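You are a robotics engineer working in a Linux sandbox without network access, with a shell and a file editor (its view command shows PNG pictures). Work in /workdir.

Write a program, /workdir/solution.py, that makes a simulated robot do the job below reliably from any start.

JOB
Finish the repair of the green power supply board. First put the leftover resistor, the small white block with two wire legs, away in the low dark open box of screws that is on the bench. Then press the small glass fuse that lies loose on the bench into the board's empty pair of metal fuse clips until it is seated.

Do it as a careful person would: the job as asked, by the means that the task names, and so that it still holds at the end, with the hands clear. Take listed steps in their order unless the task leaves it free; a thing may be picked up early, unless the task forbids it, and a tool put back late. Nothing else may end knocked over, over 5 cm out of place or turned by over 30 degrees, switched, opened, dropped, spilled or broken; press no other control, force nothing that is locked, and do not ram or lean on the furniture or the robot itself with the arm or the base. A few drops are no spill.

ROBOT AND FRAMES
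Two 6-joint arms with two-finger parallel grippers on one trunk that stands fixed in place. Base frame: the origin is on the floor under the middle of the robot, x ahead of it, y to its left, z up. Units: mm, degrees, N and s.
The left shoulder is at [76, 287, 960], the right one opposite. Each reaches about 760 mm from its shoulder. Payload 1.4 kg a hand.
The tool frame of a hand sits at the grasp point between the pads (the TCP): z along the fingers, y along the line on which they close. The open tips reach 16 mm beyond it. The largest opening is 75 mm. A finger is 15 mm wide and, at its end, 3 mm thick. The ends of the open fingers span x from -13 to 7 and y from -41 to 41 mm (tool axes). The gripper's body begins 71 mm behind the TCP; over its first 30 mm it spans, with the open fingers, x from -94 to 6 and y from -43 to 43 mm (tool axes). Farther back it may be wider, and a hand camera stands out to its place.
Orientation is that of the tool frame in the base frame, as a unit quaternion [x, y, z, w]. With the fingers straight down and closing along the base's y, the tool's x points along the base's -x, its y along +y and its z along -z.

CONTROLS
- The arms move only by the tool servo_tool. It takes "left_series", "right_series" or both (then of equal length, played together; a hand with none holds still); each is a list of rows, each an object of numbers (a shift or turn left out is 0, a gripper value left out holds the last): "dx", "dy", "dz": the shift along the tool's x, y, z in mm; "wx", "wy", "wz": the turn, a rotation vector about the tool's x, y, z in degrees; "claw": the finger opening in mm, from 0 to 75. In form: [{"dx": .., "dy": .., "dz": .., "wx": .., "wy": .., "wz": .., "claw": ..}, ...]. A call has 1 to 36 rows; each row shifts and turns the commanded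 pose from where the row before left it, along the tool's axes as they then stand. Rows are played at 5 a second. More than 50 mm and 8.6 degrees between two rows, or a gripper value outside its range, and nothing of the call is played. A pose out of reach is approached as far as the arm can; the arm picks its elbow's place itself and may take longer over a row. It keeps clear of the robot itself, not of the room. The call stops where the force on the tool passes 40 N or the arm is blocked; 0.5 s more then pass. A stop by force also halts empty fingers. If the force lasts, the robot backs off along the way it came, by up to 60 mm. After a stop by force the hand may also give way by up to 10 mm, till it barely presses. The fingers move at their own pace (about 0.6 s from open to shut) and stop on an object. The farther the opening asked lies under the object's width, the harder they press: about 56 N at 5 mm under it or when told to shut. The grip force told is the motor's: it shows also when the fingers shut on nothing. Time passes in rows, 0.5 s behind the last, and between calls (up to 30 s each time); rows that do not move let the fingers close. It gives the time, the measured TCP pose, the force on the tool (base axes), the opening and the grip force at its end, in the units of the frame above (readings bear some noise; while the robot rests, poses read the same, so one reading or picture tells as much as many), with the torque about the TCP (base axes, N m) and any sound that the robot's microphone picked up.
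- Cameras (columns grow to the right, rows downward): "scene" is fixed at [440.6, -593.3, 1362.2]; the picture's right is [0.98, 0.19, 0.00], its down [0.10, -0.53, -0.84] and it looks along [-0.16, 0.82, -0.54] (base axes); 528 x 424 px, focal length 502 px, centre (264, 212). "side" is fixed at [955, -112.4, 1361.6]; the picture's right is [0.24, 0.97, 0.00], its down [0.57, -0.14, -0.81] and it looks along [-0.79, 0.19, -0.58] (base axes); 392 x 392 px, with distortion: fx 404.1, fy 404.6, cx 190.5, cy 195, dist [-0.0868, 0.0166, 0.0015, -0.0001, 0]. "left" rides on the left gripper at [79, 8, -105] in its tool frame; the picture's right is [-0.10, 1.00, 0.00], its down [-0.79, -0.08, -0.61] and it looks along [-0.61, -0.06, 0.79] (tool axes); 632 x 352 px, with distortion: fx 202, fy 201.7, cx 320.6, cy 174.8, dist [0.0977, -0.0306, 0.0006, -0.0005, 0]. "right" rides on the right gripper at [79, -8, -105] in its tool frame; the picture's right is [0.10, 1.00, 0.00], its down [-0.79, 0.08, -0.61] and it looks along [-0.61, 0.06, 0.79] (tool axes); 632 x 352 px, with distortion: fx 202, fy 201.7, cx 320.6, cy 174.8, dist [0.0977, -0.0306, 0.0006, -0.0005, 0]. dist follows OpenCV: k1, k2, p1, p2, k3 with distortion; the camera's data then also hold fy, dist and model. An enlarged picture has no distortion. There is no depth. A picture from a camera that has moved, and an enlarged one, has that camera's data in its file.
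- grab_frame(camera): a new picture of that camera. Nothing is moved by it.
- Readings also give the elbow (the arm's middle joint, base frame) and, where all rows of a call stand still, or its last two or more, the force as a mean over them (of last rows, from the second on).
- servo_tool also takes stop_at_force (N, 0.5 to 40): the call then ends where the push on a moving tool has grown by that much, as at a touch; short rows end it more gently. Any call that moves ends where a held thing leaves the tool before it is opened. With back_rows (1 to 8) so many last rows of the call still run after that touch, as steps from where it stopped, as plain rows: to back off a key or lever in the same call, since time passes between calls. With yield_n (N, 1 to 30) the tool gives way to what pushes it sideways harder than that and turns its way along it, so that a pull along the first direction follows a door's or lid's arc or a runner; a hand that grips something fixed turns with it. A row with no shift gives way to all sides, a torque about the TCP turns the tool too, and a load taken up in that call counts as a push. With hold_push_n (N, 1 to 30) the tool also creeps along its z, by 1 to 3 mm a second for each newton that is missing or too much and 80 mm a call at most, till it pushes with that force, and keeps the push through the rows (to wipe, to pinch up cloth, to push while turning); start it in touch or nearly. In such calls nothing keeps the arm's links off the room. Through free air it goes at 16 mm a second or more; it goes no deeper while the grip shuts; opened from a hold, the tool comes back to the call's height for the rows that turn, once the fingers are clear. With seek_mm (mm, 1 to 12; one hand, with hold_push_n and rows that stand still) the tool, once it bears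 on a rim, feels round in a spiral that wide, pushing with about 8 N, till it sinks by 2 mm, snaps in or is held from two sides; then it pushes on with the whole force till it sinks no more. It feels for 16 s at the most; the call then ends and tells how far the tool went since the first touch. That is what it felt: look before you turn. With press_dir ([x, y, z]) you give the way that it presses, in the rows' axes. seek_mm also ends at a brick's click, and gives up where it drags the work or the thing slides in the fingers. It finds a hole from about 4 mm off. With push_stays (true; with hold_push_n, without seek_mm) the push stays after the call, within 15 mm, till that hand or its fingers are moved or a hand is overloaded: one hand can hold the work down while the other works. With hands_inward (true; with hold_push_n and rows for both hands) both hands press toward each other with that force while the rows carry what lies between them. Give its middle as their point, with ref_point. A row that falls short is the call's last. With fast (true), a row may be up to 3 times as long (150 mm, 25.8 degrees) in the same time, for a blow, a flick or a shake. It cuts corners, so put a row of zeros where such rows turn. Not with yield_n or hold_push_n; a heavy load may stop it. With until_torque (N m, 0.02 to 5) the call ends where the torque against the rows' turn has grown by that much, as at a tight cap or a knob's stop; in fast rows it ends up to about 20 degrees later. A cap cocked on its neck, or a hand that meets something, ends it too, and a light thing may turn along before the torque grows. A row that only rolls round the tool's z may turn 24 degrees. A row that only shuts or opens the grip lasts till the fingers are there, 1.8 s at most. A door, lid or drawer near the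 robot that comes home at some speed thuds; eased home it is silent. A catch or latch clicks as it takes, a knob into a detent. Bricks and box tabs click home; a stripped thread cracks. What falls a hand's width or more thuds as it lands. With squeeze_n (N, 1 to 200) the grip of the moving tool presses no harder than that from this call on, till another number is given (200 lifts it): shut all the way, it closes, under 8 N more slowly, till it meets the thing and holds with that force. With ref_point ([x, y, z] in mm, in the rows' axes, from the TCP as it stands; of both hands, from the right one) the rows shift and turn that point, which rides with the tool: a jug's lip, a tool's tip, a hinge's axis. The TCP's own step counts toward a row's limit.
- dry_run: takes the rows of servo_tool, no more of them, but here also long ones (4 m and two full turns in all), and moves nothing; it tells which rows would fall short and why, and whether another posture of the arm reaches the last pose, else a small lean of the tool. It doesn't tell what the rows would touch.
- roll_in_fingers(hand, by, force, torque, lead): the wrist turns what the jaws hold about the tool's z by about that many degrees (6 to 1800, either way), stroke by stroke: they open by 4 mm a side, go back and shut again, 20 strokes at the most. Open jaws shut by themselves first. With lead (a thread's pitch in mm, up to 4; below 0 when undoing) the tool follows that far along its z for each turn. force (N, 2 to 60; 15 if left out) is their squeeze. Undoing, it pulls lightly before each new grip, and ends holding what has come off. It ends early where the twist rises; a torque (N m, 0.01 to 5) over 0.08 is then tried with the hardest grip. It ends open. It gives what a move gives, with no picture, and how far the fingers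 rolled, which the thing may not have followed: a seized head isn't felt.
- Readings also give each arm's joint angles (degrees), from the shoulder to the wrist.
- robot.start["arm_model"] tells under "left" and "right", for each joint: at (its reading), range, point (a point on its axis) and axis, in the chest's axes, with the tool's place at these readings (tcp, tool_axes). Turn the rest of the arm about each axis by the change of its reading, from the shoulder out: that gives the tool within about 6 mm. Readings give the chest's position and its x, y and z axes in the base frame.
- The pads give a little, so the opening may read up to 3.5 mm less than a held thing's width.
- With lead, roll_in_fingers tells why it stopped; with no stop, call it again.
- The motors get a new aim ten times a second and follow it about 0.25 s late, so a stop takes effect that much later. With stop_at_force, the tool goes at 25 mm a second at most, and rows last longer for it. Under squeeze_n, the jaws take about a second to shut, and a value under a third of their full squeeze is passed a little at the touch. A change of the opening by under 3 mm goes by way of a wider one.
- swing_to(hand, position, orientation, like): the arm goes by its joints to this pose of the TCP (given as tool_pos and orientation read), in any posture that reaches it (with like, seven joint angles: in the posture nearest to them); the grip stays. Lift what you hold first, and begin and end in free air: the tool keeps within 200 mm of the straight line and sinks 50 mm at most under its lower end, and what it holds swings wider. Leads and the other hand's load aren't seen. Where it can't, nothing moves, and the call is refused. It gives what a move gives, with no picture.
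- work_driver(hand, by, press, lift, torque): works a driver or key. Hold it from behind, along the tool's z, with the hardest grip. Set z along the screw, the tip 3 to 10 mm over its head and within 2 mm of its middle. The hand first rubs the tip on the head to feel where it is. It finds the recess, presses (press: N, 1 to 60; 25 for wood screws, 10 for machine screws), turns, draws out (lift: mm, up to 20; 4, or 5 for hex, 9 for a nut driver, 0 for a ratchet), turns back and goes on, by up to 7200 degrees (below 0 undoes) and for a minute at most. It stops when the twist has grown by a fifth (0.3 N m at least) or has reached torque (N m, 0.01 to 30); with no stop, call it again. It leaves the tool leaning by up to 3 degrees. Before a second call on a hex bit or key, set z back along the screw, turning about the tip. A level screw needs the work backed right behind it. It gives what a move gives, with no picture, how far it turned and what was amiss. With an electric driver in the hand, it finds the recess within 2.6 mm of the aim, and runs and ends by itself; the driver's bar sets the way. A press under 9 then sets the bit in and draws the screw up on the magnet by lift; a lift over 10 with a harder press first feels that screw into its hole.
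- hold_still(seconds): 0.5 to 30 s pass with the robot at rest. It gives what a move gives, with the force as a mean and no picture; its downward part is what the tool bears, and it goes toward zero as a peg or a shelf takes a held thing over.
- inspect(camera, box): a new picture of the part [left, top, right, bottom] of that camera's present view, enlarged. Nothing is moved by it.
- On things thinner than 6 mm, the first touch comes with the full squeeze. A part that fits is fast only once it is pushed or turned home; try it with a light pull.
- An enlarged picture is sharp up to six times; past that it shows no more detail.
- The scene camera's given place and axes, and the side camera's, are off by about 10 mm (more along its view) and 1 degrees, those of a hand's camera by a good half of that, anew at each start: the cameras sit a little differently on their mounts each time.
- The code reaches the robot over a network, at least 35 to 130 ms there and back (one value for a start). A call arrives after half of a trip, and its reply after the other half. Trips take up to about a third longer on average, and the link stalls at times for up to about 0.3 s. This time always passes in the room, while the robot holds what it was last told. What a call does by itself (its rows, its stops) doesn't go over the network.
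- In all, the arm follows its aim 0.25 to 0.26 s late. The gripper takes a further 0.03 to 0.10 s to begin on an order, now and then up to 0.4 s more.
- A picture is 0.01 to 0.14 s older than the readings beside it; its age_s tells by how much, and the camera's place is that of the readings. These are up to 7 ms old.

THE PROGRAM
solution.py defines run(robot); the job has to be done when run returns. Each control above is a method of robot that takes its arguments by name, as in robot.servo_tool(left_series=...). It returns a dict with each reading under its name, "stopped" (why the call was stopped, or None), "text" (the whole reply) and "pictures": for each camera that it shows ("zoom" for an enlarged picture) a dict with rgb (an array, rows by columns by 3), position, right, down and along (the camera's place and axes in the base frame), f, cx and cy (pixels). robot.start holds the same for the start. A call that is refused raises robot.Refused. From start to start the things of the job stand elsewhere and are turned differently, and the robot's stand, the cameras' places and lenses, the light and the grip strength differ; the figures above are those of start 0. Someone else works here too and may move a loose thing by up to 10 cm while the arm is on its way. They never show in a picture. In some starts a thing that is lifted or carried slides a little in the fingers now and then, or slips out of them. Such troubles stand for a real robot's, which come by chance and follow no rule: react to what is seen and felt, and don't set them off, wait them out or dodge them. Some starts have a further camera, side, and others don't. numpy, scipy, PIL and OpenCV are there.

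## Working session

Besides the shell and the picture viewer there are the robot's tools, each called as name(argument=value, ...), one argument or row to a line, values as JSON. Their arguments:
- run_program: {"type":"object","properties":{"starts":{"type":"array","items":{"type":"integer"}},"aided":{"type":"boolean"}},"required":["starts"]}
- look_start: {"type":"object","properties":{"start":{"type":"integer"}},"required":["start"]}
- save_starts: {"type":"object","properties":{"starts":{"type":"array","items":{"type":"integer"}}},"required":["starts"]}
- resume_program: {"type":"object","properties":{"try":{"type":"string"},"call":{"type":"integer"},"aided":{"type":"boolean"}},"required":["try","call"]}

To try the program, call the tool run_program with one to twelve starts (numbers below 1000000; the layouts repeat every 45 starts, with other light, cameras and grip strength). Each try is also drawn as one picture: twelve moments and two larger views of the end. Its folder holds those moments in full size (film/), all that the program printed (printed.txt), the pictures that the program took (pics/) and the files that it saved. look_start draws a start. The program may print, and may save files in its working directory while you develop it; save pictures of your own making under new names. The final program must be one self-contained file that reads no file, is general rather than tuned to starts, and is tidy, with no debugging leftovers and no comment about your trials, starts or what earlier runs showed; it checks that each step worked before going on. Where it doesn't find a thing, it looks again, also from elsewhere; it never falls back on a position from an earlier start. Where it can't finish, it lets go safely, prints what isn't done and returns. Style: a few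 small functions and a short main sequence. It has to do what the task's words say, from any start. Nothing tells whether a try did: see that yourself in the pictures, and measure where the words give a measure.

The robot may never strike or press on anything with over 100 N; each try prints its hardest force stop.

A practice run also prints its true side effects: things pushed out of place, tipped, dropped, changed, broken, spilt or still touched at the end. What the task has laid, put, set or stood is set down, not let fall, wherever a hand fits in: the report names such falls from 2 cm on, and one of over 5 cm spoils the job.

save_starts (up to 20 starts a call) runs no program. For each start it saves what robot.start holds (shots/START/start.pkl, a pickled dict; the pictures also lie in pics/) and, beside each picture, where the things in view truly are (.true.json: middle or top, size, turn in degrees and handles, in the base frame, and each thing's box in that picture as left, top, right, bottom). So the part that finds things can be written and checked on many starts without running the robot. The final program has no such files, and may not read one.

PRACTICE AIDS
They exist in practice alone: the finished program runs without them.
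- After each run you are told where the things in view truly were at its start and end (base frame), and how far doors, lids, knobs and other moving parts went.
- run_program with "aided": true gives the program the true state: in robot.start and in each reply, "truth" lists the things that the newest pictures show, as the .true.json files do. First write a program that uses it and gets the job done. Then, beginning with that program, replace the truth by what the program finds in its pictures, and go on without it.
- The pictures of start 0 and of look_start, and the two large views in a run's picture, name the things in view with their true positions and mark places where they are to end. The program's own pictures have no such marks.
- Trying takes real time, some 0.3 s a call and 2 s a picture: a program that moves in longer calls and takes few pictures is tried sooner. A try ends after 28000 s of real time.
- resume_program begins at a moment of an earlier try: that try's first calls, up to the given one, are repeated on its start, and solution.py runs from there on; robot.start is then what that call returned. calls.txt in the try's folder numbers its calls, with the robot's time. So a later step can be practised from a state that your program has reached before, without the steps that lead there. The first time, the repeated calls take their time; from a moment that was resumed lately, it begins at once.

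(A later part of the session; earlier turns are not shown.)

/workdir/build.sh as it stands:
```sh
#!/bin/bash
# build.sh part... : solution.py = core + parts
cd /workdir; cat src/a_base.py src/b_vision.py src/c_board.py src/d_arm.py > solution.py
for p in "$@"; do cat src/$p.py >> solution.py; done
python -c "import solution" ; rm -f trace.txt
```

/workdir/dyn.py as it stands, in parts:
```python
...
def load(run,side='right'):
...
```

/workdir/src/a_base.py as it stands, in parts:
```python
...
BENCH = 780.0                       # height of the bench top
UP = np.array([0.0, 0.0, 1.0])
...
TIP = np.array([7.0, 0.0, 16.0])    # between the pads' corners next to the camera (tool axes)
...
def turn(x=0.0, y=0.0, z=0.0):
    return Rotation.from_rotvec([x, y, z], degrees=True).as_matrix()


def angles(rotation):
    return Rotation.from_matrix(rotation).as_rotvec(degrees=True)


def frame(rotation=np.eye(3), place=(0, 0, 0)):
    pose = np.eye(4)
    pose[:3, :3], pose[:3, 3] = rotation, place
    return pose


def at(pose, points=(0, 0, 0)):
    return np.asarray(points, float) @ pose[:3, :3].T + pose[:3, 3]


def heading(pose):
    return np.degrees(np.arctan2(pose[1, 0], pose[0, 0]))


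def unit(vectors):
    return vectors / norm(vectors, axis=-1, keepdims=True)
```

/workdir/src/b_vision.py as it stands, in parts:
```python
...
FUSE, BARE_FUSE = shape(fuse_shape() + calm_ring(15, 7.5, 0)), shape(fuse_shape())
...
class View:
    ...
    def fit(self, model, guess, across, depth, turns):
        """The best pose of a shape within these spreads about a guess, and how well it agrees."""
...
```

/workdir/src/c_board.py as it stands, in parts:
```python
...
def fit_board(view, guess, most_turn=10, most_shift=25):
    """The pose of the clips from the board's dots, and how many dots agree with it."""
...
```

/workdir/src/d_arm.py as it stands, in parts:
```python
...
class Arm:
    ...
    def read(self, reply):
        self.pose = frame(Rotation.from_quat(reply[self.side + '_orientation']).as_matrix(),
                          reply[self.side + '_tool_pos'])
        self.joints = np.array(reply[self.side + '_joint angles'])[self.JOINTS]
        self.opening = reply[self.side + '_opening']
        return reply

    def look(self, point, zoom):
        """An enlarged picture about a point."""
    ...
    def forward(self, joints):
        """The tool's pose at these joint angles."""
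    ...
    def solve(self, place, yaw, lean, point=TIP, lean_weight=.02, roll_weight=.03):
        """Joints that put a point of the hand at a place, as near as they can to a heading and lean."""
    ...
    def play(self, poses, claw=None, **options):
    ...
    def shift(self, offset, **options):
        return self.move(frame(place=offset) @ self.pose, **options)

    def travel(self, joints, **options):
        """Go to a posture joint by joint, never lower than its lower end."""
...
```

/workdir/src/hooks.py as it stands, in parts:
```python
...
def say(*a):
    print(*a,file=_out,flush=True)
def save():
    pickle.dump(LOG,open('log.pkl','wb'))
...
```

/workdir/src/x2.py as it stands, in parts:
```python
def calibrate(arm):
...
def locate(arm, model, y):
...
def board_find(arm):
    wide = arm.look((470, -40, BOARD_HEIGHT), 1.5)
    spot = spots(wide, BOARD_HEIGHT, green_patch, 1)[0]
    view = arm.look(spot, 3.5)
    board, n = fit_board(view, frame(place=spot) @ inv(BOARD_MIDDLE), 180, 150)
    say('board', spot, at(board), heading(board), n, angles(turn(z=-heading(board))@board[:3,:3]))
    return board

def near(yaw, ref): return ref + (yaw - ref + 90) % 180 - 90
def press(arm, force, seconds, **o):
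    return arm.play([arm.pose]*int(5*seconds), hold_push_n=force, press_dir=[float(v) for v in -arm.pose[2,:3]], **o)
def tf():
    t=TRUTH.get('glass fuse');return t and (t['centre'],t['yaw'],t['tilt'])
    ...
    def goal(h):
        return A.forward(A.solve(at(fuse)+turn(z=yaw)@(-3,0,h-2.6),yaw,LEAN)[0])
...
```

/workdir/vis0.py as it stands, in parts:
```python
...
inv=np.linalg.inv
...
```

run_program(
  starts=[0,3],
)

```text
start 0: the program ran to its end; ended at 275 s after 351 calls; force stops 0; side effects: none; picture: runs/015_start0/film.png
truly, at the start (base frame, mm): power resistor middle [359.0, 149.0, 784.0], turned 105.0 degrees; box of wood screws middle [457.0, 226.0, 806.0], turned -160.0 degrees; power supply board middle [459.0, -29.0, 813.0], turned 40.0 degrees; fan rotor middle [455.0, -25.0, 797.0], turned to -0.0 degrees (shut 0.0, open 360.0); glass fuse middle [440.0, -180.0, 783.0], turned -90.0 degrees; board wire middle [563.0, -7.0, 792.0]; board wire middle [565.0, -16.0, 792.0]
truly, at the end (base frame, mm): power resistor middle [359.0, 149.0, 784.0], turned 105.0 degrees; box of wood screws middle [457.0, 226.0, 806.0], turned -160.0 degrees; power supply board middle [459.0, -29.0, 813.0], turned 40.0 degrees; board wire middle [565.0, -16.0, 792.0]; board wire middle [563.0, -7.0, 792.0]; fan rotor middle [455.0, -25.0, 797.0], turned to -0.0 degrees (shut 0.0, open 360.0); glass fuse middle [440.0, -180.0, 783.0], turned -90.0 degrees; air gun hose middle [727.0, -106.0, 811.0]; iron cord middle [752.0, -211.0, 788.0]; air flow knob middle [834.0, -11.0, 848.0], turned to 135.0 degrees (shut 0.0, open 270.0); iron heat knob middle [851.0, -58.0, 848.0], turned to 0.0 degrees (shut 0.0, open 270.0);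 iron switch middle [850.0, -26.0, 809.0], turned to -12.0 degrees (shut -12.0, open 12.0); right bench drawer middle [531.0, -375.0, 666.0], slid to 0.0 (shut 0.0, open 300.0); alcohol spray bottle trigger middle [899.0, -200.0, 960.0], turned to -0.0 degrees (shut 0.0, open 20.0); charging plug middle [719.0, -398.0, 784.0], turned -165.0 degrees; hot air gun middle [950.0, -87.0, 896.0], turned 21.0 degrees
truly, parts that move: fan rotor turns from 0 (shut) to 360 (open) degrees: -0 at the start, -0 to -0 on the way, -0 at the end; right bench drawer slides from 0 (shut) to 300 (open) mm: 0 at the start, 0 to 0 on the way, 0 at the end; air flow knob turns from 0 (shut) to 270 (open) degrees: 135 at the start, 135 to 135 on the way, 135 at the end; iron heat knob turns from 0 (shut) to 270 (open) degrees: 0 at the start, 0 to 0 on the way, 0 at the end; left bench drawer slides from 0 (shut) to 300 (open) mm: 0 at the start, 0 to 0 on the way, 0 at the end; iron switch turns from -12 (shut) to 12 (open) degrees: -12 at the start, -12 to -12 on the way, -12 at the end; alcohol spray bottle trigger turns from 0 (shut) to 20 (open) degrees: -0 at the start, -0 to -0 on the way, -0 at the end
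440 A J4 89 [1.7 0.9 6.4] [3.2 0.3 2.7] [2.  0.3 3.9] [2.9 0.4 4.7] max [4.9 0.9 6.9]
440 B J4 89 [2.2 1.  2. ] [1.6 0.9 1.8] [1.4 0.8 1.3] [1.7 0.8 1. ] max [3.1 1.1 1.7]
440 C J4 88 [1.9 0.6 1.9] [2.3 1.  1.7] [2.3 0.9 0.6] [1.4 0.8 1.8] max [2.1 1.5 2.6]
440 D J4 88 [1.5 1.1 2.5] [2.3 0.9 2.3] [2.4 0.8 1.8] [2.5 1.1 2. ] max [3.6 1.5 3.2]
490 A J4 64 [1.6 0.9 6.3] [2.5 0.7 5.2] [1.5 0.5 6.1] [1.3 0.5 4.3] max [2.8 0.8 8.1]
490 B J4 56 [1.5 1.2 3.9] [1.5 0.7 4.6] [2.1 0.7 3.9] [2.3 1.3 3.8] max [3.3 1.9 6.9]
490 C J4 59 [2.3 1.2 4.7] [2.3 1.1 3.2] [1.7 1.7 1.6] [1.5 0.9 2.7] max [2.8 1.6 5.7]
490 D J4 60 [3.5 1.3 5.7] [2.6 0.5 3.4] [3.6 1.  3.2] [3.1 1.2 3.1] max [5.3 1.8 5.1]
520 A J4 46 [ 2.4  0.7 12.6] [ 2.9  0.6 10.5] [ 2.5  0.5 12.1] [ 3.3  0.4 14.4] max [ 5.   0.7 19.7]
520 B J4 46 [2.9 0.7 8.9] [2.7 0.9 7.3] [2.5 1.  6.8] [2.8 0.8 6.5] max [ 5.2  1.3 13.6]
520 C J4 40 [3.8 1.  5.1] [3.7 1.3 5.7] [3.5 1.6 5.1] [3.1 0.8 4. ] max [5.  1.2 8.3]
520 D J4 36 [4.4 0.9 8.8] [3.5 1.3 9.2] [3.  1.3 7.8] [3.4 1.4 6.4] max [ 6.7  2.8 10.8]

start 3: the program ran to its end; ended at 288 s after 352 calls; force stops 0; side effects: none; picture: runs/015_start3/film.png
truly, at the start (base frame, mm): power resistor middle [394.0, 272.0, 784.0], turned 31.0 degrees; box of wood screws middle [539.0, 266.0, 806.0], turned 171.0 degrees; power supply board middle [440.0, 13.0, 813.0], turned 146.0 degrees; glass fuse middle [440.0, -130.0, 783.0], turned -90.0 degrees; right bench drawer middle [531.0, -325.0, 666.0], slid to 0.0 (shut 0.0, open 300.0); board wire middle [388.0, 106.0, 792.0]; board wire middle [396.0, 111.0, 792.0]; fan rotor middle [436.0, 8.0, 797.0], turned to -0.0 degrees (shut 0.0, open 360.0); mobile phone middle [740.0, -425.0, 784.0], turned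 -165.0 degrees; iron cord middle [752.0, -161.0, 788.0]; air gun hose middle [727.0, -56.0, 811.0]
truly, at the end (base frame, mm): power resistor middle [394.0, 272.0, 784.0], turned 31.0 degrees; box of wood screws middle [539.0, 266.0, 806.0], turned 171.0 degrees; power supply board middle [440.0, 13.0, 813.0], turned 146.0 degrees; fan rotor middle [436.0, 8.0, 797.0], turned to -0.0 degrees (shut 0.0, open 360.0); glass fuse middle [440.0, -130.0, 783.0], turned -90.0 degrees; air gun hose middle [727.0, -56.0, 811.0]; board wire middle [396.0, 111.0, 792.0]; board wire middle [388.0, 106.0, 792.0]; iron cord middle [752.0, -161.0, 788.0]; air heat knob middle [816.0, 86.0, 848.0], turned to 0.0 degrees (shut 0.0, open 270.0); air flow knob middle [834.0, 39.0, 848.0], turned to 135.0 degrees (shut 0.0, open 270.0); right bench drawer middle [531.0, -325.0, 666.0], slid to 0.0 (shut 0.0, open 300.0); charging plug middle [719.0, -348.0, 784.0], turned -165.0 degrees; alcohol spray bottle trigger middle [899.0, -150.0, 960.0], turned to -0.0 degrees (shut 0.0, open 20.0); hot air gun middle [950.0, -37.0, 896.0], turned 21.0 degrees; alcohol spray bottle middle [930.0, -150.0, 892.0], turned 0.0 degrees
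truly, parts that move: right bench drawer slides from 0 (shut) to 300 (open) mm: 0 at the start, 0 to 0 on the way, 0 at the end; fan rotor turns from 0 (shut) to 360 (open) degrees: -0 at the start, -0 to -0 on the way, -0 at the end; iron heat knob turns from 0 (shut) to 270 (open) degrees: 0 at the start, 0 to 0 on the way, 0 at the end; air flow knob turns from 0 (shut) to 270 (open) degrees: 135 at the start, 135 to 135 on the way, 135 at the end; air heat knob turns from 0 (shut) to 270 (open) degrees: 0 at the start, 0 to 0 on the way, 0 at the end; air switch turns from -12 (shut) to 12 (open) degrees: -12 at the start, -12 to -12 on the way, -12 at the end; iron switch turns from -12 (shut) to 12 (open) degrees: -12 at the start, -12 to -12 on the way, -12 at the end; alcohol spray bottle trigger turns from 0 (shut) to 20 (open) degrees: -0 at the start, -0 to -0 on the way, -0 at the end
440 A J4 85 [2.4 0.7 6.8] [2.  0.3 1.8] [1.3 0.2 2.2] [2.8 0.4 4.7] max [4.7 0.7 8.5]
440 B J4 83 [2.3 0.7 2.5] [1.9 0.9 2.4] [1.5 1.  1.5] [2.9 0.9 2.1] max [6.4 1.6 4.3]
440 C J4 83 [1.8 0.9 1.8] [1.6 0.9 1.5] [1.9 1.  1.1] [1.7 1.2 2. ] max [3.1 1.9 3.6]
440 D J4 83 [1.7 0.9 2.8] [1.9 0.6 1.9] [1.9 0.8 2.2] [1.3 1.  1.9] max [2.1 1.5 3.2]
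490 A J4 61 [1.4 0.7 6.9] [1.9 0.3 4.6] [1.3 0.3 4. ] [0.7 0.2 1.3] max [1.1 0.4 2.6]
490 B J4 65 [2.4 0.4 3.3] [2.5 1.  4.8] [1.7 0.9 4.3] [1.8 0.7 3.8] max [3.  1.2 8.1]
490 C J4 61 [2.9 0.9 4.5] [2.9 0.7 4.6] [1.8 1.4 2.1] [1.4 1.1 3. ] max [2.4 2.  4.8]
490 D J4 60 [3.3 1.3 5.2] [3.6 1.2 3.8] [3.  1.  3.3] [1.5 1.3 2.7] max [2.4 2.  5.1]
520 A J4 50 [ 4.5  0.9 19.3] [ 5.9  0.7 18.5] [ 4.9  0.4 18.8] [ 6.2  0.5 19.9] max [ 7.8  1.3 24.4]
520 B J4 49 [1.7 0.8 4.5] [1.1 0.9 4.3] [0.7 1.1 2.9] [1.2 0.9 3.2] max [1.9 1.6 6.3]
520 C J4 38 [1.8 1.4 4.9] [1.9 0.9 3.3] [2.2 1.5 3.6] [2.6 1.7 5.2] max [3.9 2.4 9.3]
520 D J4 37 [3.2 0.7 8. ] [3.6 1.1 5.7] [2.4 1.2 3.4] [1.5 0.8 5. ] max [2.5 1.6 7.5]
```

```bash
cd /workdir; python - <<'EOF'
import pickle,numpy as np
np.set_printoptions(precision=1,suppress=True,linewidth=200)
R=pickle.load(open('runs/015_start0/res.pkl','rb'))
for i in (1,2,4,5,6,8):
    print(i//4,'ABCD'[i%4])
    for e in R[i]: print('  ',*e)
EOF
```

```text
0 B
   [ 3.2 -0.1  1.9] [-0.3 -0.3 -1.4] [-0.6  1.3  0.1] [ 3.1 -0.7  1.7]
   [-4.1  0.4 -2.2] [2.  0.  1.8] [ 1.3  0.3 -0.3] [-0.2 -0.7 -0.5]
   [ 0.1 -0.9  1.9] [ 0.7  0.4 -0.7] [-1.7 -1.3 -0.9] [ 2.2  1.1 -0. ]
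   [ 0.5  0.7 -1.2] [1.2 0.3 0.9] [-0.6 -0.7  0.1] [-0.9  0.6 -0.1]
   [-0.8 -1.2 -1.4] [ 0.5  1.7 -0.5] [ 0.3 -0.2  0.5] [1.9 1.  1.5]
   [ 0.2 -1.8  2. ] [ 1.  -0.  -2.5] [-2.1  0.3  0.1] [ 1.  -0.5  0.1]
   [-2.7  0.9 -3. ] [ 3.2 -1.5  3. ] [-2.2  0.8 -3.1] [0.5 0.3 1.2]
0 C
   [ 3.1 -0.3  0.7] [-2.1 -0.6 -1.2] [ 0.7 -0.1 -0.5] [ 0.9 -0.4 -1.9]
   [-3.2 -0.6 -2.9] [2.9 0.7 2.9] [-3.  -1.6  0.5] [-0.9  0.5 -2.4]
   [ 0.1 -0.6 -0.3] [-0.3  1.8 -0.3] [-1.1 -0.4  1.1] [1.9 0.1 1. ]
   [ 0.7 -0.3  0.1] [-1.8  0.7 -0.6] [ 2.  -0.1 -0.6] [-1.8 -0.   0.9]
   [-0.2  0.5 -3.5] [ 1.9 -0.5  2.7] [-3.7  0.4  0. ] [-0.8 -1.  -2.6]
   [ 1.5  0.5 -0.1] [-2.8 -1.2 -0.1] [ 0.8  1.3 -0.3] [-0.1 -0.8 -1. ]
   [-2.   1.2 -1.7] [ 3.  -1.1  1.9] [-2.9  1.1  0.6] [ 2.1 -1.5 -1.6]
1 A
   [-0.5 -0.1 -2.6] [-0.6  0.  -2.9] [0.6 0.4 1.5] [0.3 0.2 2. ]
   [ 2.5  0.4 -7. ] [-2.9 -0.1 -4.9] [-0.5 -0.1  4.9] [ 1.1 -0.4  6.1]
   [-0.2  0.8 -2.3] [-0.6  0.  -2.6] [-1.1  0.1 -0.6] [2.8 0.2 8.1]
   [-0.7  1.8 -4.1] [-2.4  0.7 -4.2] [ 2.6 -1.2  8.5] [-1.2 -0.4 -3.3]
   [-2.4  0.1 -9.2] [ 3.  -1.6  7.6] [-1.2 -0.2 -4.8] [-1.2 -0.6  1.2]
   [1.6 0.7 7.1] [-0.5  0.7 -0.3] [-0.6  0.  -0.9] [ 0.4 -0.5  2.7]
   [ 1.5 -0.8 -8.2] [-4.6  0.5 -8.7] [ 2.2  0.6 11.7] [-0.1 -0.8 -1.9]
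1 B
   [-0.3  0.4 -0.6] [-0.1 -0.9 -1. ] [0.6 0.7 0.1] [-1.5 -1.1 -2. ]
   [1.2 0.5 0.1] [-0.2 -0.2 -1.2] [-0.8  0.3 -0.8] [ 0.9 -0.2  1.2]
   [1.1 0.2 3.9] [-1.5  0.6 -2.1] [-1.1 -0.2 -0.9] [2.6 1.9 0.9]
   [-0.6 -0.6  0.3] [ 0.3  0.8 -0.6] [-3.3 -0.8  0.9] [-3.1  1.1 -6.7]
   [ 1.5 -2.4  5.3] [-0.9 -0.2 -5.5] [-1.3  0.6 -3.1] [ 0.2 -1.9 -0. ]
   [0.2 1.8 0.8] [ 0.7 -1.3 -1.7] [-0.8  1.2  1.2] [ 2.6 -0.8  1.4]
   [-3.1  0.4 -8. ] [ 3.5 -0.6 10.2] [-3.8  0.8 -9.6] [ 3.3 -1.4  6.9]
1 C
   [2.9 0.5 6.1] [-2.  -1.   1.3] [ 1.   2.3 -2.5] [-0.7 -0.8  1.4]
   [-1.1  0.2 -2.4] [ 1.8 -1.1  1.5] [0.  3.2 0.6] [ 1.2 -1.2 -0.1]
   [-4.  -0.2 -6.1] [2.9 2.2 2.4] [-3.4 -1.1 -0.3] [ 2.8 -0.1 -0.3]
   [-0.5 -2.5 -3.2] [-1.7  0.  -0.3] [-0.4 -0.1 -1.4] [2.4 0.3 5.7]
   [-1.2  0.8 -1.3] [ 0.2 -0.3  0.3] [-1.7  1.7 -1.1] [-0.1 -1.6 -2.5]
   [-1.6  1.  -7. ] [ 3.9 -1.   7.6] [-1.9  1.2  0.1] [ 0.7 -0.7 -2.3]
   [-2.5  1.5 -3.2] [ 1.9 -0.1  1.5] [ 0.4 -0.4  2.9] [ 0.1  0.7 -2.3]
2 A
   [ 0.3 -1.  -0.2] [ 0.2 -0.4  0. ] [ 0.2 -0.4  0. ] [-0.9 -0.4 -3.9]
   [ 0.5 -1.  -3.2] [ 0.3 -0.3  1. ] [ 0.4 -0.2  0.8] [-3.7  0.2 -9.8]
   [ 4.1  0.1 17.2] [ -3.5   1.  -13.3] [ 2.1  0.9 10.6] [ -2.6   0.3 -14.5]
   [ 3.7  0.9 21.8] [ -4.9   0.6 -18.6] [ 2.4 -0.5 14.2] [ -2.6   0.  -14.4]
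   [ 1.8 -0.3 10.6] [ -3.8  -0.8 -10.9] [ 3.6 -0.4 18. ] [ -5.   -0.7 -18. ]
   [ 2.2  0.2 10.5] [-1.4  0.4 -9.1] [ 3.4  0.6 15.1] [ -3.    0.2 -19.7]
   [ 0.9 -0.5 10.4] [-2.4 -0.1 -7.1] [ 3.   0.1 12.5] [ -3.7   0.1 -14.3]
```

```bash
cd /workdir; cat > src/x3.py <<'EOF'
def gap(pose, goal):
    return np.r_[at(goal) - at(pose), angles(goal[:3,:3] @ pose[:3,:3].T)]
def run(robot):
    A=Arm(robot,'right');R=[]
    if A.pose[2,3]<950: A.shift((-60,0,70))
    def go(qc,dq,n,rest=0):
        P=[A.forward(qc+dq*t) for t in np.r_[np.linspace(0,1,n+1),[1]*rest]]
        A.play([A.pose@inv(P[0])@p for p in P[1:]])
    A.travel(A.solve(np.array((490,-60,920.)),20,22)[0],claw=20);qc=A.joints.copy()
    for j in (0,1,2,3,4):
        e=np.eye(6)[j];col=gap(A.forward(qc),A.forward(qc+.1*e))[:3]/.1
        for name,n,steps in (('stair',1,[.25]*6+[-.25]*10+[.25]*8),('fast',1,[1,-1,1,-1.5,1.5,-2,2,.3,.3,-1.6]),('slow',6,[1,-1,1,-1.5,1.5,-2,2,.3,.3,-1.6])):
            out=[]
            for s in steps:
                p0=A.pose;q0=A.joints;go(qc,e*s,n);qc=qc+e*s
                d=at(A.pose)-at(p0);out.append(d@col/(col@col));R.append((j,name,s,d,A.joints-q0,A.F))
            say('J',j,name,'%.1f mm/deg'%norm(col),' '.join('%+.2f>%+.2f'%z for z in zip(steps,out)))
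    pickle.dump(R,open('res.pkl','wb'))
EOF
./build.sh hooks x3
```

```text
(no output)
```

run_program(
  starts=[0],
)

```text
start 0: the program ran to its end; ended at 220 s after 221 calls; force stops 0; side effects: none; picture: runs/016_start0/film.png
truly, at the start (base frame, mm): power resistor middle [359.0, 149.0, 784.0], turned 105.0 degrees; box of wood screws middle [457.0, 226.0, 806.0], turned -160.0 degrees; power supply board middle [459.0, -29.0, 813.0], turned 40.0 degrees; fan rotor middle [455.0, -25.0, 797.0], turned to -0.0 degrees (shut 0.0, open 360.0); glass fuse middle [440.0, -180.0, 783.0], turned -90.0 degrees; board wire middle [563.0, -7.0, 792.0]; board wire middle [565.0, -16.0, 792.0]
truly, at the end (base frame, mm): power resistor middle [359.0, 149.0, 784.0], turned 105.0 degrees; box of wood screws middle [457.0, 226.0, 806.0], turned -160.0 degrees; power supply board middle [459.0, -29.0, 813.0], turned 40.0 degrees; fan rotor middle [455.0, -25.0, 797.0], turned to -0.0 degrees (shut 0.0, open 360.0); board wire middle [565.0, -16.0, 792.0]; board wire middle [563.0, -7.0, 792.0]; glass fuse middle [440.0, -180.0, 783.0], turned -90.0 degrees; air gun hose middle [727.0, -106.0, 811.0]; iron cord middle [752.0, -211.0, 788.0]; air flow knob middle [834.0, -11.0, 848.0], turned to 135.0 degrees (shut 0.0, open 270.0); iron heat knob middle [851.0, -58.0, 848.0], turned to 0.0 degrees (shut 0.0, open 270.0); right bench drawer middle [531.0, -375.0, 666.0], slid to 0.0 (shut 0.0, open 300.0); charging plug middle [719.0, -398.0, 784.0], turned -165.0 degrees; alcohol spray bottle trigger middle [899.0, -200.0, 960.0], turned to -0.0 degrees (shut 0.0, open 20.0)
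truly, parts that move: fan rotor turns from 0 (shut) to 360 (open) degrees: -0 at the start, -0 to -0 on the way, -0 at the end; air flow knob turns from 0 (shut) to 270 (open) degrees: 135 at the start, 135 to 135 on the way, 135 at the end; iron heat knob turns from 0 (shut) to 270 (open) degrees: 0 at the start, 0 to 0 on the way, 0 at the end; right bench drawer slides from 0 (shut) to 300 (open) mm: 0 at the start, 0 to 0 on the way, 0 at the end; alcohol spray bottle trigger turns from 0 (shut) to 20 (open) degrees: -0 at the start, -0 to -0 on the way, -0 at the end
```

```bash
cd /workdir; d=$(ls -d runs/*_start0 | tail -1); echo $d; grep '^J' $d/trace.txt
```

```text
runs/016_start0
J 0 stair 8.6 mm/deg +0.25>+0.12 +0.25>+0.05 +0.25>+0.09 +0.25>+0.15 +0.25>+0.19 +0.25>+0.33 -0.25>-0.15 -0.25>-0.24 -0.25>-0.03 -0.25>-0.21 -0.25>-0.23 -0.25>-0.24 -0.25>-0.28 -0.25>-0.16 -0.25>-0.26 -0.25>-0.22 +0.25>+0.02 +0.25>+0.16 +0.25>+0.15 +0.25>+0.15 +0.25>+0.29 +0.25>+0.27 +0.25>+0.19 +0.25>+0.25
J 0 fast 8.6 mm/deg +1.00>+0.97 -1.00>-0.61 +1.00>+0.47 -1.50>-0.93 +1.50>+0.88 -2.00>-1.44 +2.00>+1.52 +0.30>+0.39 +0.30>+0.28 -1.60>-1.11
J 0 slow 8.6 mm/deg +1.00>+0.42 -1.00>-0.48 +1.00>+0.55 -1.50>-1.06 +1.50>+1.01 -2.00>-1.45 +2.00>+1.49 +0.30>+0.30 +0.30>+0.34 -1.60>-1.27
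J 1 stair 8.2 mm/deg +0.25>-0.02 +0.25>+0.15 +0.25>+0.04 +0.25>+0.50 +0.25>+0.01 +0.25>+0.47 -0.25>-0.16 -0.25>+0.00 -0.25>-0.09 -0.25>+0.02 -0.25>-0.01 -0.25>-0.01 -0.25>-0.19 -0.25>-0.22 -0.25>-0.24 -0.25>-0.38 +0.25>+0.31 +0.25>+0.00 +0.25>-0.05 +0.25>+0.00 +0.25>+0.00 +0.25>+0.10 +0.25>+0.18 +0.25>+0.24
J 1 fast 8.2 mm/deg +1.00>+0.99 -1.00>+0.00 +1.00>+0.10 -1.50>-0.28 +1.50>+0.05 -2.00>-0.25 +2.00>+0.13 +0.30>+0.51 +0.30>-0.03 -1.60>-0.54
J 1 slow 8.2 mm/deg +1.00>+0.88 -1.00>-0.46 +1.00>+0.12 -1.50>-0.60 +1.50>+0.44 -2.00>-0.57 +2.00>+0.21 +0.30>+0.47 +0.30>+0.22 -1.60>-0.24
J 2 stair 6.5 mm/deg +0.25>-0.06 +0.25>+0.38 +0.25>+0.18 +0.25>+0.63 +0.25>-0.06 +0.25>+0.40 -0.25>-0.73 -0.25>-0.20 -0.25>-0.58 -0.25>-0.08 -0.25>-0.20 -0.25>-0.13 -0.25>-0.43 -0.25>+0.02 -0.25>-0.53 -0.25>-0.04 +0.25>+0.04 +0.25>+0.04 +0.25>+0.68 +0.25>+0.05 +0.25>+0.03 +0.25>+0.78 +0.25>+0.05 +0.25>+0.22
J 2 fast 6.5 mm/deg +1.00>+0.77 -1.00>-0.21 +1.00>+0.75 -1.50>-1.06 +1.50>+0.37 -2.00>-1.36 +2.00>+1.02 +0.30>+0.97 +0.30>+0.00 -1.60>-0.81
J 2 slow 6.5 mm/deg +1.00>+0.80 -1.00>-1.32 +1.00>+1.00 -1.50>-1.54 +1.50>+1.54 -2.00>-1.65 +2.00>+0.92 +0.30>+0.83 +0.30>+0.44 -1.60>-2.01
J 3 stair 4.3 mm/deg +0.25>+0.56 +0.25>-0.08 +0.25>+0.39 +0.25>+0.42 +0.25>-0.01 +0.25>+0.33 -0.25>-0.00 -0.25>-0.09 -0.25>-0.36 -0.25>-0.31 -0.25>+0.04 -0.25>-0.37 -0.25>-0.21 -0.25>-0.33 -0.25>-0.15 -0.25>-0.58 +0.25>+0.26 +0.25>+0.02 +0.25>+0.43 +0.25>+0.06 +0.25>+0.40 +0.25>-0.01 +0.25>+0.42 +0.25>+0.29
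J 3 fast 4.3 mm/deg +1.00>+0.82 -1.00>-0.59 +1.00>+0.64 -1.50>-0.97 +1.50>+0.76 -2.00>-1.57 +2.00>+1.37 +0.30>+0.78 +0.30>+0.34 -1.60>-1.37
J 3 slow 4.3 mm/deg +1.00>+1.24 -1.00>-1.28 +1.00>+0.91 -1.50>-1.18 +1.50>+1.36 -2.00>-2.26 +2.00>+1.83 +0.30>+0.69 +0.30>+0.17 -1.60>-1.50
J 4 stair 2.9 mm/deg +0.25>-0.02 +0.25>+0.39 +0.25>+0.08 +0.25>+0.22 +0.25>+0.20 +0.25>+0.23 -0.25>+0.13 -0.25>-0.08 -0.25>-0.12 -0.25>-0.20 -0.25>-0.09 -0.25>+0.00 -0.25>-0.23 -0.25>-0.42 -0.25>-0.30 -0.25>-0.09 +0.25>+0.00 +0.25>+0.17 +0.25>-0.09 +0.25>+0.08 +0.25>+0.34 +0.25>+0.00 +0.25>+0.32 +0.25>+0.27
J 4 fast 2.9 mm/deg +1.00>+1.10 -1.00>-0.75 +1.00>+1.03 -1.50>-1.24 +1.50>+0.95 -2.00>-1.86 +2.00>+1.78 +0.30>-0.05 +0.30>+0.49 -1.60>-0.80
J 4 slow 2.9 mm/deg +1.00>+0.34 -1.00>-0.48 +1.00>+0.69 -1.50>-0.81 +1.50>+0.44 -2.00>-1.04 +2.00>+0.95 +0.30>+0.37 +0.30>+0.27 -1.60>-0.79
```

```bash
cd /workdir; python - <<'EOF'
import pickle,numpy as np
np.set_printoptions(precision=1,suppress=True,linewidth=200,sign=' ',floatmode='fixed')
R=pickle.load(open('runs/016_start0/res.pkl','rb'))
for J in (1,2,3):
  for name in ('stair','fast','slow'):
    S=[r for r in R if r[0]==J and r[1]==name]
    print('J',J,name)
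    print('  cmd',' '.join('%5.2f'%r[2] for r in S))
    for k in (1,2,3): print('  q%d '%k,' '.join('%5.1f'%r[4][k] if abs(r[4][k])>.01 else '    .' for r in S))
EOF
```

```text
J 1 stair
  cmd  0.25  0.25  0.25  0.25  0.25  0.25 -0.25 -0.25 -0.25 -0.25 -0.25 -0.25 -0.25 -0.25 -0.25 -0.25  0.25  0.25  0.25  0.25  0.25  0.25  0.25  0.25
  q1      .     .   0.1   0.6     .   0.5  -0.1     .     .     .     .     .  -0.1  -0.3  -0.5  -0.3     .     .     .     .     .   0.1   0.2   0.7
  q2      .   0.2     .  -0.2     .     .  -0.2     .  -0.1     .     .     .     .     .   0.4     .   0.5  -0.1     .  -0.1     .   0.1  -0.1  -0.7
  q3   -0.2  -0.2     .   0.3     .   0.1   0.1     .   0.1  -0.3   0.1   0.1     .     .  -0.2     .  -0.3   0.2  -0.2   0.2     .     .  -0.1   0.4
J 1 fast
  cmd  1.00 -1.00  1.00 -1.50  1.50 -2.00  2.00  0.30  0.30 -1.60
  q1    0.9     .   0.1  -0.2   0.1  -0.1   0.1   0.4   0.1  -0.1
  q2    0.2  -0.1     .  -0.3     .  -0.2   0.1   0.1     .  -0.9
  q3   -0.2   0.2     .   0.2   0.1     .  -0.3   0.3  -0.2   0.7
J 1 slow
  cmd  1.00 -1.00  1.00 -1.50  1.50 -2.00  2.00  0.30  0.30 -1.60
  q1    0.1  -0.3   0.1  -0.3     .  -0.4   0.2   0.5     .  -0.1
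  q2    1.4  -0.4   0.1  -0.5   0.7  -0.4   0.2     .   0.3  -0.3
  q3   -1.1     .   0.2   0.3  -0.5   0.4  -0.1  -0.1  -0.3   0.6
J 2 stair
  cmd  0.25  0.25  0.25  0.25  0.25  0.25 -0.25 -0.25 -0.25 -0.25 -0.25 -0.25 -0.25 -0.25 -0.25 -0.25  0.25  0.25  0.25  0.25  0.25  0.25  0.25  0.25
  q1      .  -0.1  -0.1  -0.1     .     .     .  -0.1     .     .     .     .     .     .     .     .     .     .     .     .     .     .     .     .
  q2      .   0.5   0.5   0.8  -0.1   0.4  -0.9  -0.2  -0.8   0.1  -0.2  -0.2  -0.3     .  -0.6   0.1   0.1     .   0.9     .     .   0.6   0.1   0.2
  q3   -0.2  -0.2  -0.1  -0.2   0.1  -0.1   0.5   0.1   0.3  -0.2     .   0.1  -0.2     .   0.2  -0.2  -0.3     .  -0.3   0.2     .   0.4  -0.2     .
J 2 fast
  cmd  1.00 -1.00  1.00 -1.50  1.50 -2.00  2.00  0.30  0.30 -1.60
  q1    0.1  -0.1   0.1  -0.2     .     .     .   0.1     .  -0.1
  q2    0.9  -0.3   0.8  -0.9   0.2  -1.3   0.9   1.0     .  -0.8
  q3   -0.2   0.2  -0.1  -0.1   0.3     .   0.1  -0.1  -0.1   0.1
J 2 slow
  cmd  1.00 -1.00  1.00 -1.50  1.50 -2.00  2.00  0.30  0.30 -1.60
  q1    0.1  -0.1     .     .   0.1  -0.1     .     .     .  -0.1
  q2    1.0  -1.6   1.1  -1.6   1.7  -1.6   0.8   0.9   0.5  -2.0
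  q3   -0.4   0.7  -0.5   0.1  -0.1     .   0.1  -0.1  -0.1   0.3
J 3 stair
  cmd  0.25  0.25  0.25  0.25  0.25  0.25 -0.25 -0.25 -0.25 -0.25 -0.25 -0.25 -0.25 -0.25 -0.25 -0.25  0.25  0.25  0.25  0.25  0.25  0.25  0.25  0.25
  q1    0.1  -0.1     .     .     .   0.1  -0.1     .   0.1  -0.1     .     .     .   0.1  -0.1     .     .     .     .     .   0.1  -0.1   0.1  -0.1
  q2    0.4  -0.1  -0.1  -0.1     .   0.1   0.1  -0.1   0.1     .     .  -0.1     .     .  -0.1  -0.3   0.4     .     .   0.1   0.1  -0.1   0.1  -0.4
  q3    0.1     .   0.5   0.5     .   0.2     .     .  -0.5  -0.3     .  -0.3  -0.2  -0.2  -0.2  -0.1  -0.3   0.1   0.3     .   0.4     .   0.4   0.7
J 3 fast
  cmd  1.00 -1.00  1.00 -1.50  1.50 -2.00  2.00  0.30  0.30 -1.60
  q1      .     .   0.1  -0.1   0.1     .     .   0.1   0.1  -0.1
  q2      .     .   0.2  -0.2     .  -0.1   0.2  -0.6   0.5  -0.2
  q3    0.9  -0.6   0.3  -0.7   0.7  -1.4   1.1   1.4  -0.2  -1.2
J 3 slow
  cmd  1.00 -1.00  1.00 -1.50  1.50 -2.00  2.00  0.30  0.30 -1.60
  q1    0.1     .     .  -0.1     .   0.1  -0.1     .     .     .
  q2    1.1  -0.8   0.2   0.2   0.1  -0.5   0.7  -0.3  -0.1  -0.6
  q3   -0.1  -0.3   0.8  -1.4   1.2  -1.7   1.1   0.9   0.3  -0.8
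```

```bash
cd /workdir; cat > src/x3.py <<'EOF'
def gap(pose, goal):
    return np.r_[at(goal) - at(pose), angles(goal[:3,:3] @ pose[:3,:3].T)]
def nudge(A, d, mode, n):
    if mode=='A': step=np.r_[d,0,0,0]
    else:
        here=A.forward(A.joints)@frame(place=TIP)
        J=np.transpose([gap(here, A.forward(A.joints + s)@frame(place=TIP)) for s in .1*np.eye(6)]) / .1
        use=[0,2,3,5];step=J[:,use]@np.linalg.solve(J[[0,1,2,5]][:,use],np.r_[d,0])
    T=A.pose@frame(place=TIP)
    A.play([frame(turn(*step[3:]*t)@T[:3,:3],at(T)+step[:3]*t)@frame(place=-TIP) for t in np.linspace(0,1,n+1)[1:]])
def run(robot):
    A=Arm(robot,'right');R=[];rng=np.random.default_rng(1)
    if A.pose[2,3]<950: A.shift((-60,0,70))
    for P,yaw,lean in (((440,-180,880.),90,22),((490,-40,905.),20,22),((525,-40,905.),20,22)):
        rad=unit(np.array([P[0]-60,P[1]+300,0.]));B=np.array([rad,np.cross(UP,rad),UP])
        for mode,g,n in (('A',.6,1),('E',.7,1),('E',.7,3)):
            E=[]
            for k in range(4):
                A.travel(A.solve(np.array(P)+rng.normal(0,3,3),yaw,lean)[0],claw=20)
                for j in range(9):
                    d=g*(P-at(A.pose,TIP));d[2]=-3
                    nudge(A,d,mode,n);E.append(B@(at(A.pose,TIP)-P))
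            E=np.array(E).reshape(-1,9,3);R.append(E);dz=np.diff(E[...,2])
            say('R',P[0],mode,n,'J4 %.0f'%A.joints[2],'rad',np.sqrt((E[...,0]**2).mean(0)),'tan',np.sqrt((E[...,1]**2).mean(0)),'dz %.1f %.1f'%(dz.mean(),dz.std()))
    pickle.dump(R,open('res.pkl','wb'))
EOF
./build.sh hooks x3
```

```text
(no output)
```

run_program(
  starts=[0,7],
)

```text
start 0: the program ran to its end; ended at 324 s after 360 calls; force stops 0; side effects: none; picture: runs/017_start0/film.png
truly, at the start (base frame, mm): power resistor middle [359.0, 149.0, 784.0], turned 105.0 degrees; box of wood screws middle [457.0, 226.0, 806.0], turned -160.0 degrees; power supply board middle [459.0, -29.0, 813.0], turned 40.0 degrees; fan rotor middle [455.0, -25.0, 797.0], turned to -0.0 degrees (shut 0.0, open 360.0); glass fuse middle [440.0, -180.0, 783.0], turned -90.0 degrees; board wire middle [563.0, -7.0, 792.0]; board wire middle [565.0, -16.0, 792.0]
truly, at the end (base frame, mm): power resistor middle [359.0, 149.0, 784.0], turned 105.0 degrees; box of wood screws middle [457.0, 226.0, 806.0], turned -160.0 degrees; power supply board middle [459.0, -29.0, 813.0], turned 40.0 degrees; board wire middle [565.0, -16.0, 792.0]; board wire middle [563.0, -7.0, 792.0]; fan rotor middle [455.0, -25.0, 797.0], turned to -0.0 degrees (shut 0.0, open 360.0); glass fuse middle [440.0, -180.0, 783.0], turned -90.0 degrees; air gun hose middle [727.0, -106.0, 811.0]; iron cord middle [752.0, -211.0, 788.0]; air flow knob middle [834.0, -11.0, 848.0], turned to 135.0 degrees (shut 0.0, open 270.0); iron heat knob middle [851.0, -58.0, 848.0], turned to 0.0 degrees (shut 0.0, open 270.0); iron switch middle [850.0, -26.0, 809.0], turned to -12.0 degrees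 (shut -12.0, open 12.0); right bench drawer middle [531.0, -375.0, 666.0], slid to 0.0 (shut 0.0, open 300.0); alcohol spray bottle trigger middle [899.0, -200.0, 960.0], turned to -0.0 degrees (shut 0.0, open 20.0); charging plug middle [719.0, -398.0, 784.0], turned -165.0 degrees; test probe middle [891.0, 133.0, 787.0], turned 11.0 degrees
truly, parts that move: fan rotor turns from 0 (shut) to 360 (open) degrees: -0 at the start, -0 to -0 on the way, -0 at the end; right bench drawer slides from 0 (shut) to 300 (open) mm: 0 at the start, 0 to 0 on the way, 0 at the end; air flow knob turns from 0 (shut) to 270 (open) degrees: 135 at the start, 135 to 135 on the way, 135 at the end; iron heat knob turns from 0 (shut) to 270 (open) degrees: 0 at the start, 0 to 0 on the way, 0 at the end; left bench drawer slides from 0 (shut) to 300 (open) mm: 0 at the start, 0 to 0 on the way, 0 at the end; iron switch turns from -12 (shut) to 12 (open) degrees: -12 at the start, -12 to -12 on the way, -12 at the end; alcohol spray bottle trigger turns from 0 (shut) to 20 (open) degrees: -0 at the start, -0 to -0 on the way, -0 at the end

start 7: the program ran to its end; ended at 332 s after 360 calls; force stops 0; side effects: none; picture: runs/017_start7/film.png
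truly, at the start (base frame, mm): power resistor middle [325.0, 159.0, 784.0], turned -170.0 degrees; box of wood screws middle [365.0, 267.0, 806.0], turned 169.0 degrees; power supply board middle [475.0, -9.0, 813.0], turned 112.0 degrees; fan rotor middle [469.0, -11.0, 797.0], turned to -0.0 degrees (shut 0.0, open 360.0); board wire middle [485.0, 97.0, 792.0]; board wire middle [494.0, 96.0, 792.0]; left bench drawer middle [481.0, 335.0, 666.0], slid to 0.0 (shut 0.0, open 300.0)
truly, at the end (base frame, mm): power resistor middle [325.0, 159.0, 784.0], turned -170.0 degrees; box of wood screws middle [365.0, 267.0, 806.0], turned 169.0 degrees; power supply board middle [475.0, -9.0, 813.0], turned 112.0 degrees; fan rotor middle [469.0, -11.0, 797.0], turned to -0.0 degrees (shut 0.0, open 360.0); board wire middle [494.0, 96.0, 792.0]; board wire middle [485.0, 97.0, 792.0]; air gun hose middle [677.0, -106.0, 811.0]; air heat knob middle [766.0, 36.0, 848.0], turned to 0.0 degrees (shut 0.0, open 270.0); iron cord middle [702.0, -211.0, 788.0]; air flow knob middle [784.0, -11.0, 848.0], turned to 135.0 degrees (shut 0.0, open 270.0); iron heat knob middle [801.0, -58.0, 848.0], turned to 0.0 degrees (shut 0.0, open 270.0); test probe middle [841.0, 133.0, 787.0], turned 11.0 degrees; alcohol spray bottle trigger middle [849.0, -200.0, 960.0], turned to -0.0 degrees (shut 0.0, open 20.0); hot air gun middle [900.0, -87.0, 896.0], turned 21.0 degrees; rework station middle [909.0, 7.0, 859.0], turned -70.0 degrees; charging plug middle [669.0, -398.0, 784.0], turned -165.0 degrees
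truly, parts that move: fan rotor turns from 0 (shut) to 360 (open) degrees: -0 at the start, -0 to -0 on the way, -0 at the end; left bench drawer slides from 0 (shut) to 300 (open) mm: 0 at the start, 0 to 0 on the way, 0 at the end; right bench drawer slides from 0 (shut) to 300 (open) mm: 0 at the start, 0 to 0 on the way, 0 at the end; air flow knob turns from 0 (shut) to 270 (open) degrees: 135 at the start, 135 to 135 on the way, 135 at the end; air heat knob turns from 0 (shut) to 270 (open) degrees: 0 at the start, 0 to 0 on the way, 0 at the end; alcohol spray bottle trigger turns from 0 (shut) to 20 (open) degrees: -0 at the start, -0 to -0 on the way, -0 at the end; iron heat knob turns from 0 (shut) to 270 (open) degrees: 0 at the start, 0 to 0 on the way, 0 at the end
```

```bash
cd /workdir; grep -h '^R' runs/017*/trace.txt
```

```text
R 440 A 1 J4 93 rad [1.5 1.6 1.5 0.9 1.6 0.5 0.5 0.5 0.5] tan [0.9 0.7 0.5 0.3 0.3 0.2 0.4 0.2 0.3] dz -2.4 1.2
R 440 E 1 J4 95 rad [1.3 1.7 1.2 0.5 0.5 0.6 0.5 1.  0.5] tan [1.2 0.5 0.5 0.6 0.4 0.1 0.4 0.5 0.4] dz -2.5 1.2
R 440 E 3 J4 93 rad [2.1 1.6 1.2 0.4 0.9 0.6 1.2 0.7 0.9] tan [1.9 0.8 0.4 0.3 0.3 0.3 0.2 0.2 0.3] dz -2.8 1.5
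R 490 A 1 J4 64 rad [1.2 1.2 1.2 1.1 1.7 0.7 0.8 0.4 0.7] tan [1.1 0.9 0.6 0.5 0.4 0.4 0.4 0.3 0.2] dz -2.8 1.8
R 490 E 1 J4 66 rad [1.7 0.9 0.8 0.8 0.7 0.9 1.  0.7 0.9] tan [1.6 0.8 0.6 0.8 0.2 0.3 0.3 0.2 0.3] dz -2.7 2.0
R 490 E 3 J4 62 rad [0.9 0.5 0.8 0.7 0.5 0.5 0.2 0.6 0.4] tan [0.8 0.2 0.5 0.3 0.4 0.2 0.3 0.4 0.3] dz -3.0 1.5
R 525 A 1 J4 47 rad [1.4 1.3 0.7 0.7 0.5 0.7 0.7 0.8 0.5] tan [1.4 1.  0.7 0.3 0.4 0.4 0.4 0.1 0.4] dz -3.8 2.5
R 525 E 1 J4 47 rad [1.  1.6 1.5 0.8 1.1 0.9 1.2 1.6 0.5] tan [0.6 0.6 0.5 0.4 0.5 0.6 0.5 0.3 0.3] dz -3.3 3.6
R 525 E 3 J4 45 rad [0.9 2.1 1.4 0.7 0.8 0.7 0.4 0.7 0.6] tan [0.9 0.8 0.7 0.5 0.2 0.2 0.3 0.2 0.4] dz -3.6 3.7
R 440 A 1 J4 94 rad [1.2 0.6 2.  2.  0.8 0.4 0.6 0.6 0.6] tan [0.8 0.9 0.6 0.5 0.1 0.2 0.2 0.2 0.2] dz -2.4 1.2
R 440 E 1 J4 96 rad [1.3 1.6 0.6 0.6 0.8 0.2 0.9 0.8 0.3] tan [0.9 0.5 0.4 0.3 0.1 0.4 0.5 0.5 0.2] dz -2.7 1.1
R 440 E 3 J4 94 rad [2.8 2.3 0.6 0.6 0.5 0.8 0.4 0.6 0.8] tan [2.1 1.  0.4 0.4 0.3 0.5 0.5 0.5 0.4] dz -2.9 1.6
R 490 A 1 J4 64 rad [0.9 1.4 0.6 0.5 1.  0.2 0.5 1.  0.5] tan [1.4 0.8 0.6 0.3 0.4 0.3 0.1 0.3 0.2] dz -2.8 1.6
R 490 E 1 J4 65 rad [1.3 0.6 0.7 0.8 0.7 0.2 0.5 0.9 0.5] tan [1.3 1.  0.5 0.3 0.2 0.5 0.2 0.3 0.4] dz -2.8 1.4
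R 490 E 3 J4 62 rad [1.3 0.9 0.5 0.8 0.5 0.5 0.3 0.4 0.2] tan [0.9 0.4 0.4 0.6 0.4 0.2 0.1 0.2 0.2] dz -3.0 1.3
R 525 A 1 J4 48 rad [1.3 1.  0.7 0.7 0.5 0.5 0.5 0.7 0.7] tan [1.2 1.1 0.7 0.6 0.8 0.2 0.4 0.3 0.4] dz -3.5 2.0
R 525 E 1 J4 44 rad [1.1 1.1 1.2 0.9 1.  1.1 0.8 1.  0.8] tan [0.7 0.7 0.6 0.7 0.3 0.2 0.2 0.2 0.4] dz -3.1 3.5
R 525 E 3 J4 46 rad [0.7 0.7 0.9 0.6 0.5 1.2 1.1 0.8 0.9] tan [0.5 0.7 0.3 0.3 0.3 0.5 0.4 0.5 0.3] dz -3.0 2.4
```

```bash
cd /workdir
cat > src/x4.py <<'EOF'
exec(open('/workdir/src/x2.py').read().split('def run')[0]) if False else None
EOF
python - <<'EOF'
s=open('/workdir/src/x2.py').read().split('def run(')[0]
s+='''
def on_level(view, pose, height):
    ray = at(pose) - view.eye
    return frame(turn(z=heading(pose)), view.eye + ray*(height - view.eye[2])/ray[2])
def lower(arm, error, gap):
    for _ in range(30):
        e=error()
        if -e[2]<gap: return e
        arm.shift(np.r_[.6*e[:2], -np.clip((-e[2]-gap)/4,3,12)])
def lift(arm,h):
    goal=arm.pose[2,3]+h
    for _ in range(8):
        if arm.pose[2,3]>goal-4: break
        arm.shift((0,0,np.clip(goal-arm.pose[2,3],8,50)))
def run(robot):
  try:
    LEAN=20
    A=Arm(robot,'right');L=Arm(robot,'left')
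    L.travel(L.solve(np.array([250,400,1000.]),0,0)[0])
    if A.pose[2,3]<950: A.shift((-60,0,70))
    calibrate(A)
    fuse=locate(A,FUSE,-170)
    board=board_find(A)
    yaw=near(heading(fuse),90);bench=BENCH
    A.travel(A.solve(at(fuse)*(1,1,0)+(0,0,BENCH+65),yaw,LEAN)[0],claw=20)
    def see_fuse(r=5):
        nonlocal fuse
        d=A.pose[2,3]-bench
        view=A.look(at(fuse),4 if r>10 else 6)
        f,mark=view.fit(FUSE if d>35 else BARE_FUSE,fuse,r,15,(0,6,10));fuse=on_level(view,f,bench+2.6)
        e=at(fuse,(0,0,-2.6))+turn(z=yaw)@(-3,0,0)-at(A.pose,TIP)
        say('fuse',at(fuse),'zfit %.1f'%f[2,3],'yaw %.1f'%near(heading(fuse),yaw),'%.2f'%mark,'e',e@turn(z=yaw))
        return e
    see_fuse(25);yaw=near(heading(fuse),yaw)
    A.travel(A.solve(at(fuse)+(0,0,45),yaw,LEAN)[0])
    for k in range(3):
        lower(A,see_fuse,12 if k==0 else 4)
        press(A,3,2);bench=at(A.pose,TIP)[2]
        e=see_fuse(8)@turn(z=yaw)
        if abs(e[0])<1.2 and abs(e[1])<3: break
        lift(A,20)
    f=fuse.copy()
    A.play([A.pose]*6,claw=0,squeeze_n=20)
    held=inv(A.pose)@f;held[1,3]=0
    say('held0',at(held),tf())
    A.look(at(fuse),6)
    lift(A,25)
    def inhand():
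        view=A.look(at(A.pose@held),6)
        f,mark=view.fit(BARE_FUSE,A.pose@held,3,0,(0,6,2));h=inv(A.pose)@f
        say('held',at(h),h[:3,0]*57.3,'%.2f'%mark,tf(),A.reply['right_grasp_force'])
    inhand()
    lift(A,80)
    opts=[(A.solve(at(board)+(0,0,50),heading(board)+f,LEAN),heading(board)+f) for f in (0,180)];say(opts)
    (q,e),yaw=min(opts,key=lambda o:o[0][1]+abs(o[0][0][5])/300)
    A.travel(A.solve(at(board)+(0,0,75),yaw,LEAN)[0])
    point=at(held)
    def see(r=25):
        nonlocal board,yaw
        view=A.look(at(board,(0,22,0)),2.2)
        board,n=fit_board(view,board,10,r);yaw=near(heading(board),yaw)
        say('board n',n,'fuse@board',at(inv(board)@A.pose@held),(inv(board)@A.pose@held)[:3,0]*57.3,'tip',at(inv(board)@A.pose,TIP),'tilt',board[:2,2]*57.3)
        return -turn(z=heading(board))@at(inv(board)@A.pose,point)
    see(40);A.travel(A.solve(at(board,(0,0,50)),yaw,LEAN,point)[0]);inhand()
    lower(A,see,13);inhand()
    press(A,3,1.5);see();inhand()
    press(A,8,1.5);see();inhand()
    press(A,2,1.5);see()
    A.play([A.pose]*3,claw=12);see();A.look(at(board),6);say(tf())
    lift(A,25);see();A.look(at(board),6);say(tf())
    A.play([A.pose]*3,claw=0);point=TIP
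    lower(A,see,13)
    for f in (3,8,14,20):
        press(A,f,2);see();A.look(at(board),6);say(tf())
    press(A,2,2)
    lift(A,25);A.play([A.pose]*3,claw=30);see();A.look(at(board),6);say(tf())
    lift(A,40)
  finally: save()
'''
open('/workdir/src/x4.py','w').write(s)
EOF
./build.sh hooks x4
```

```text
(no output)
```

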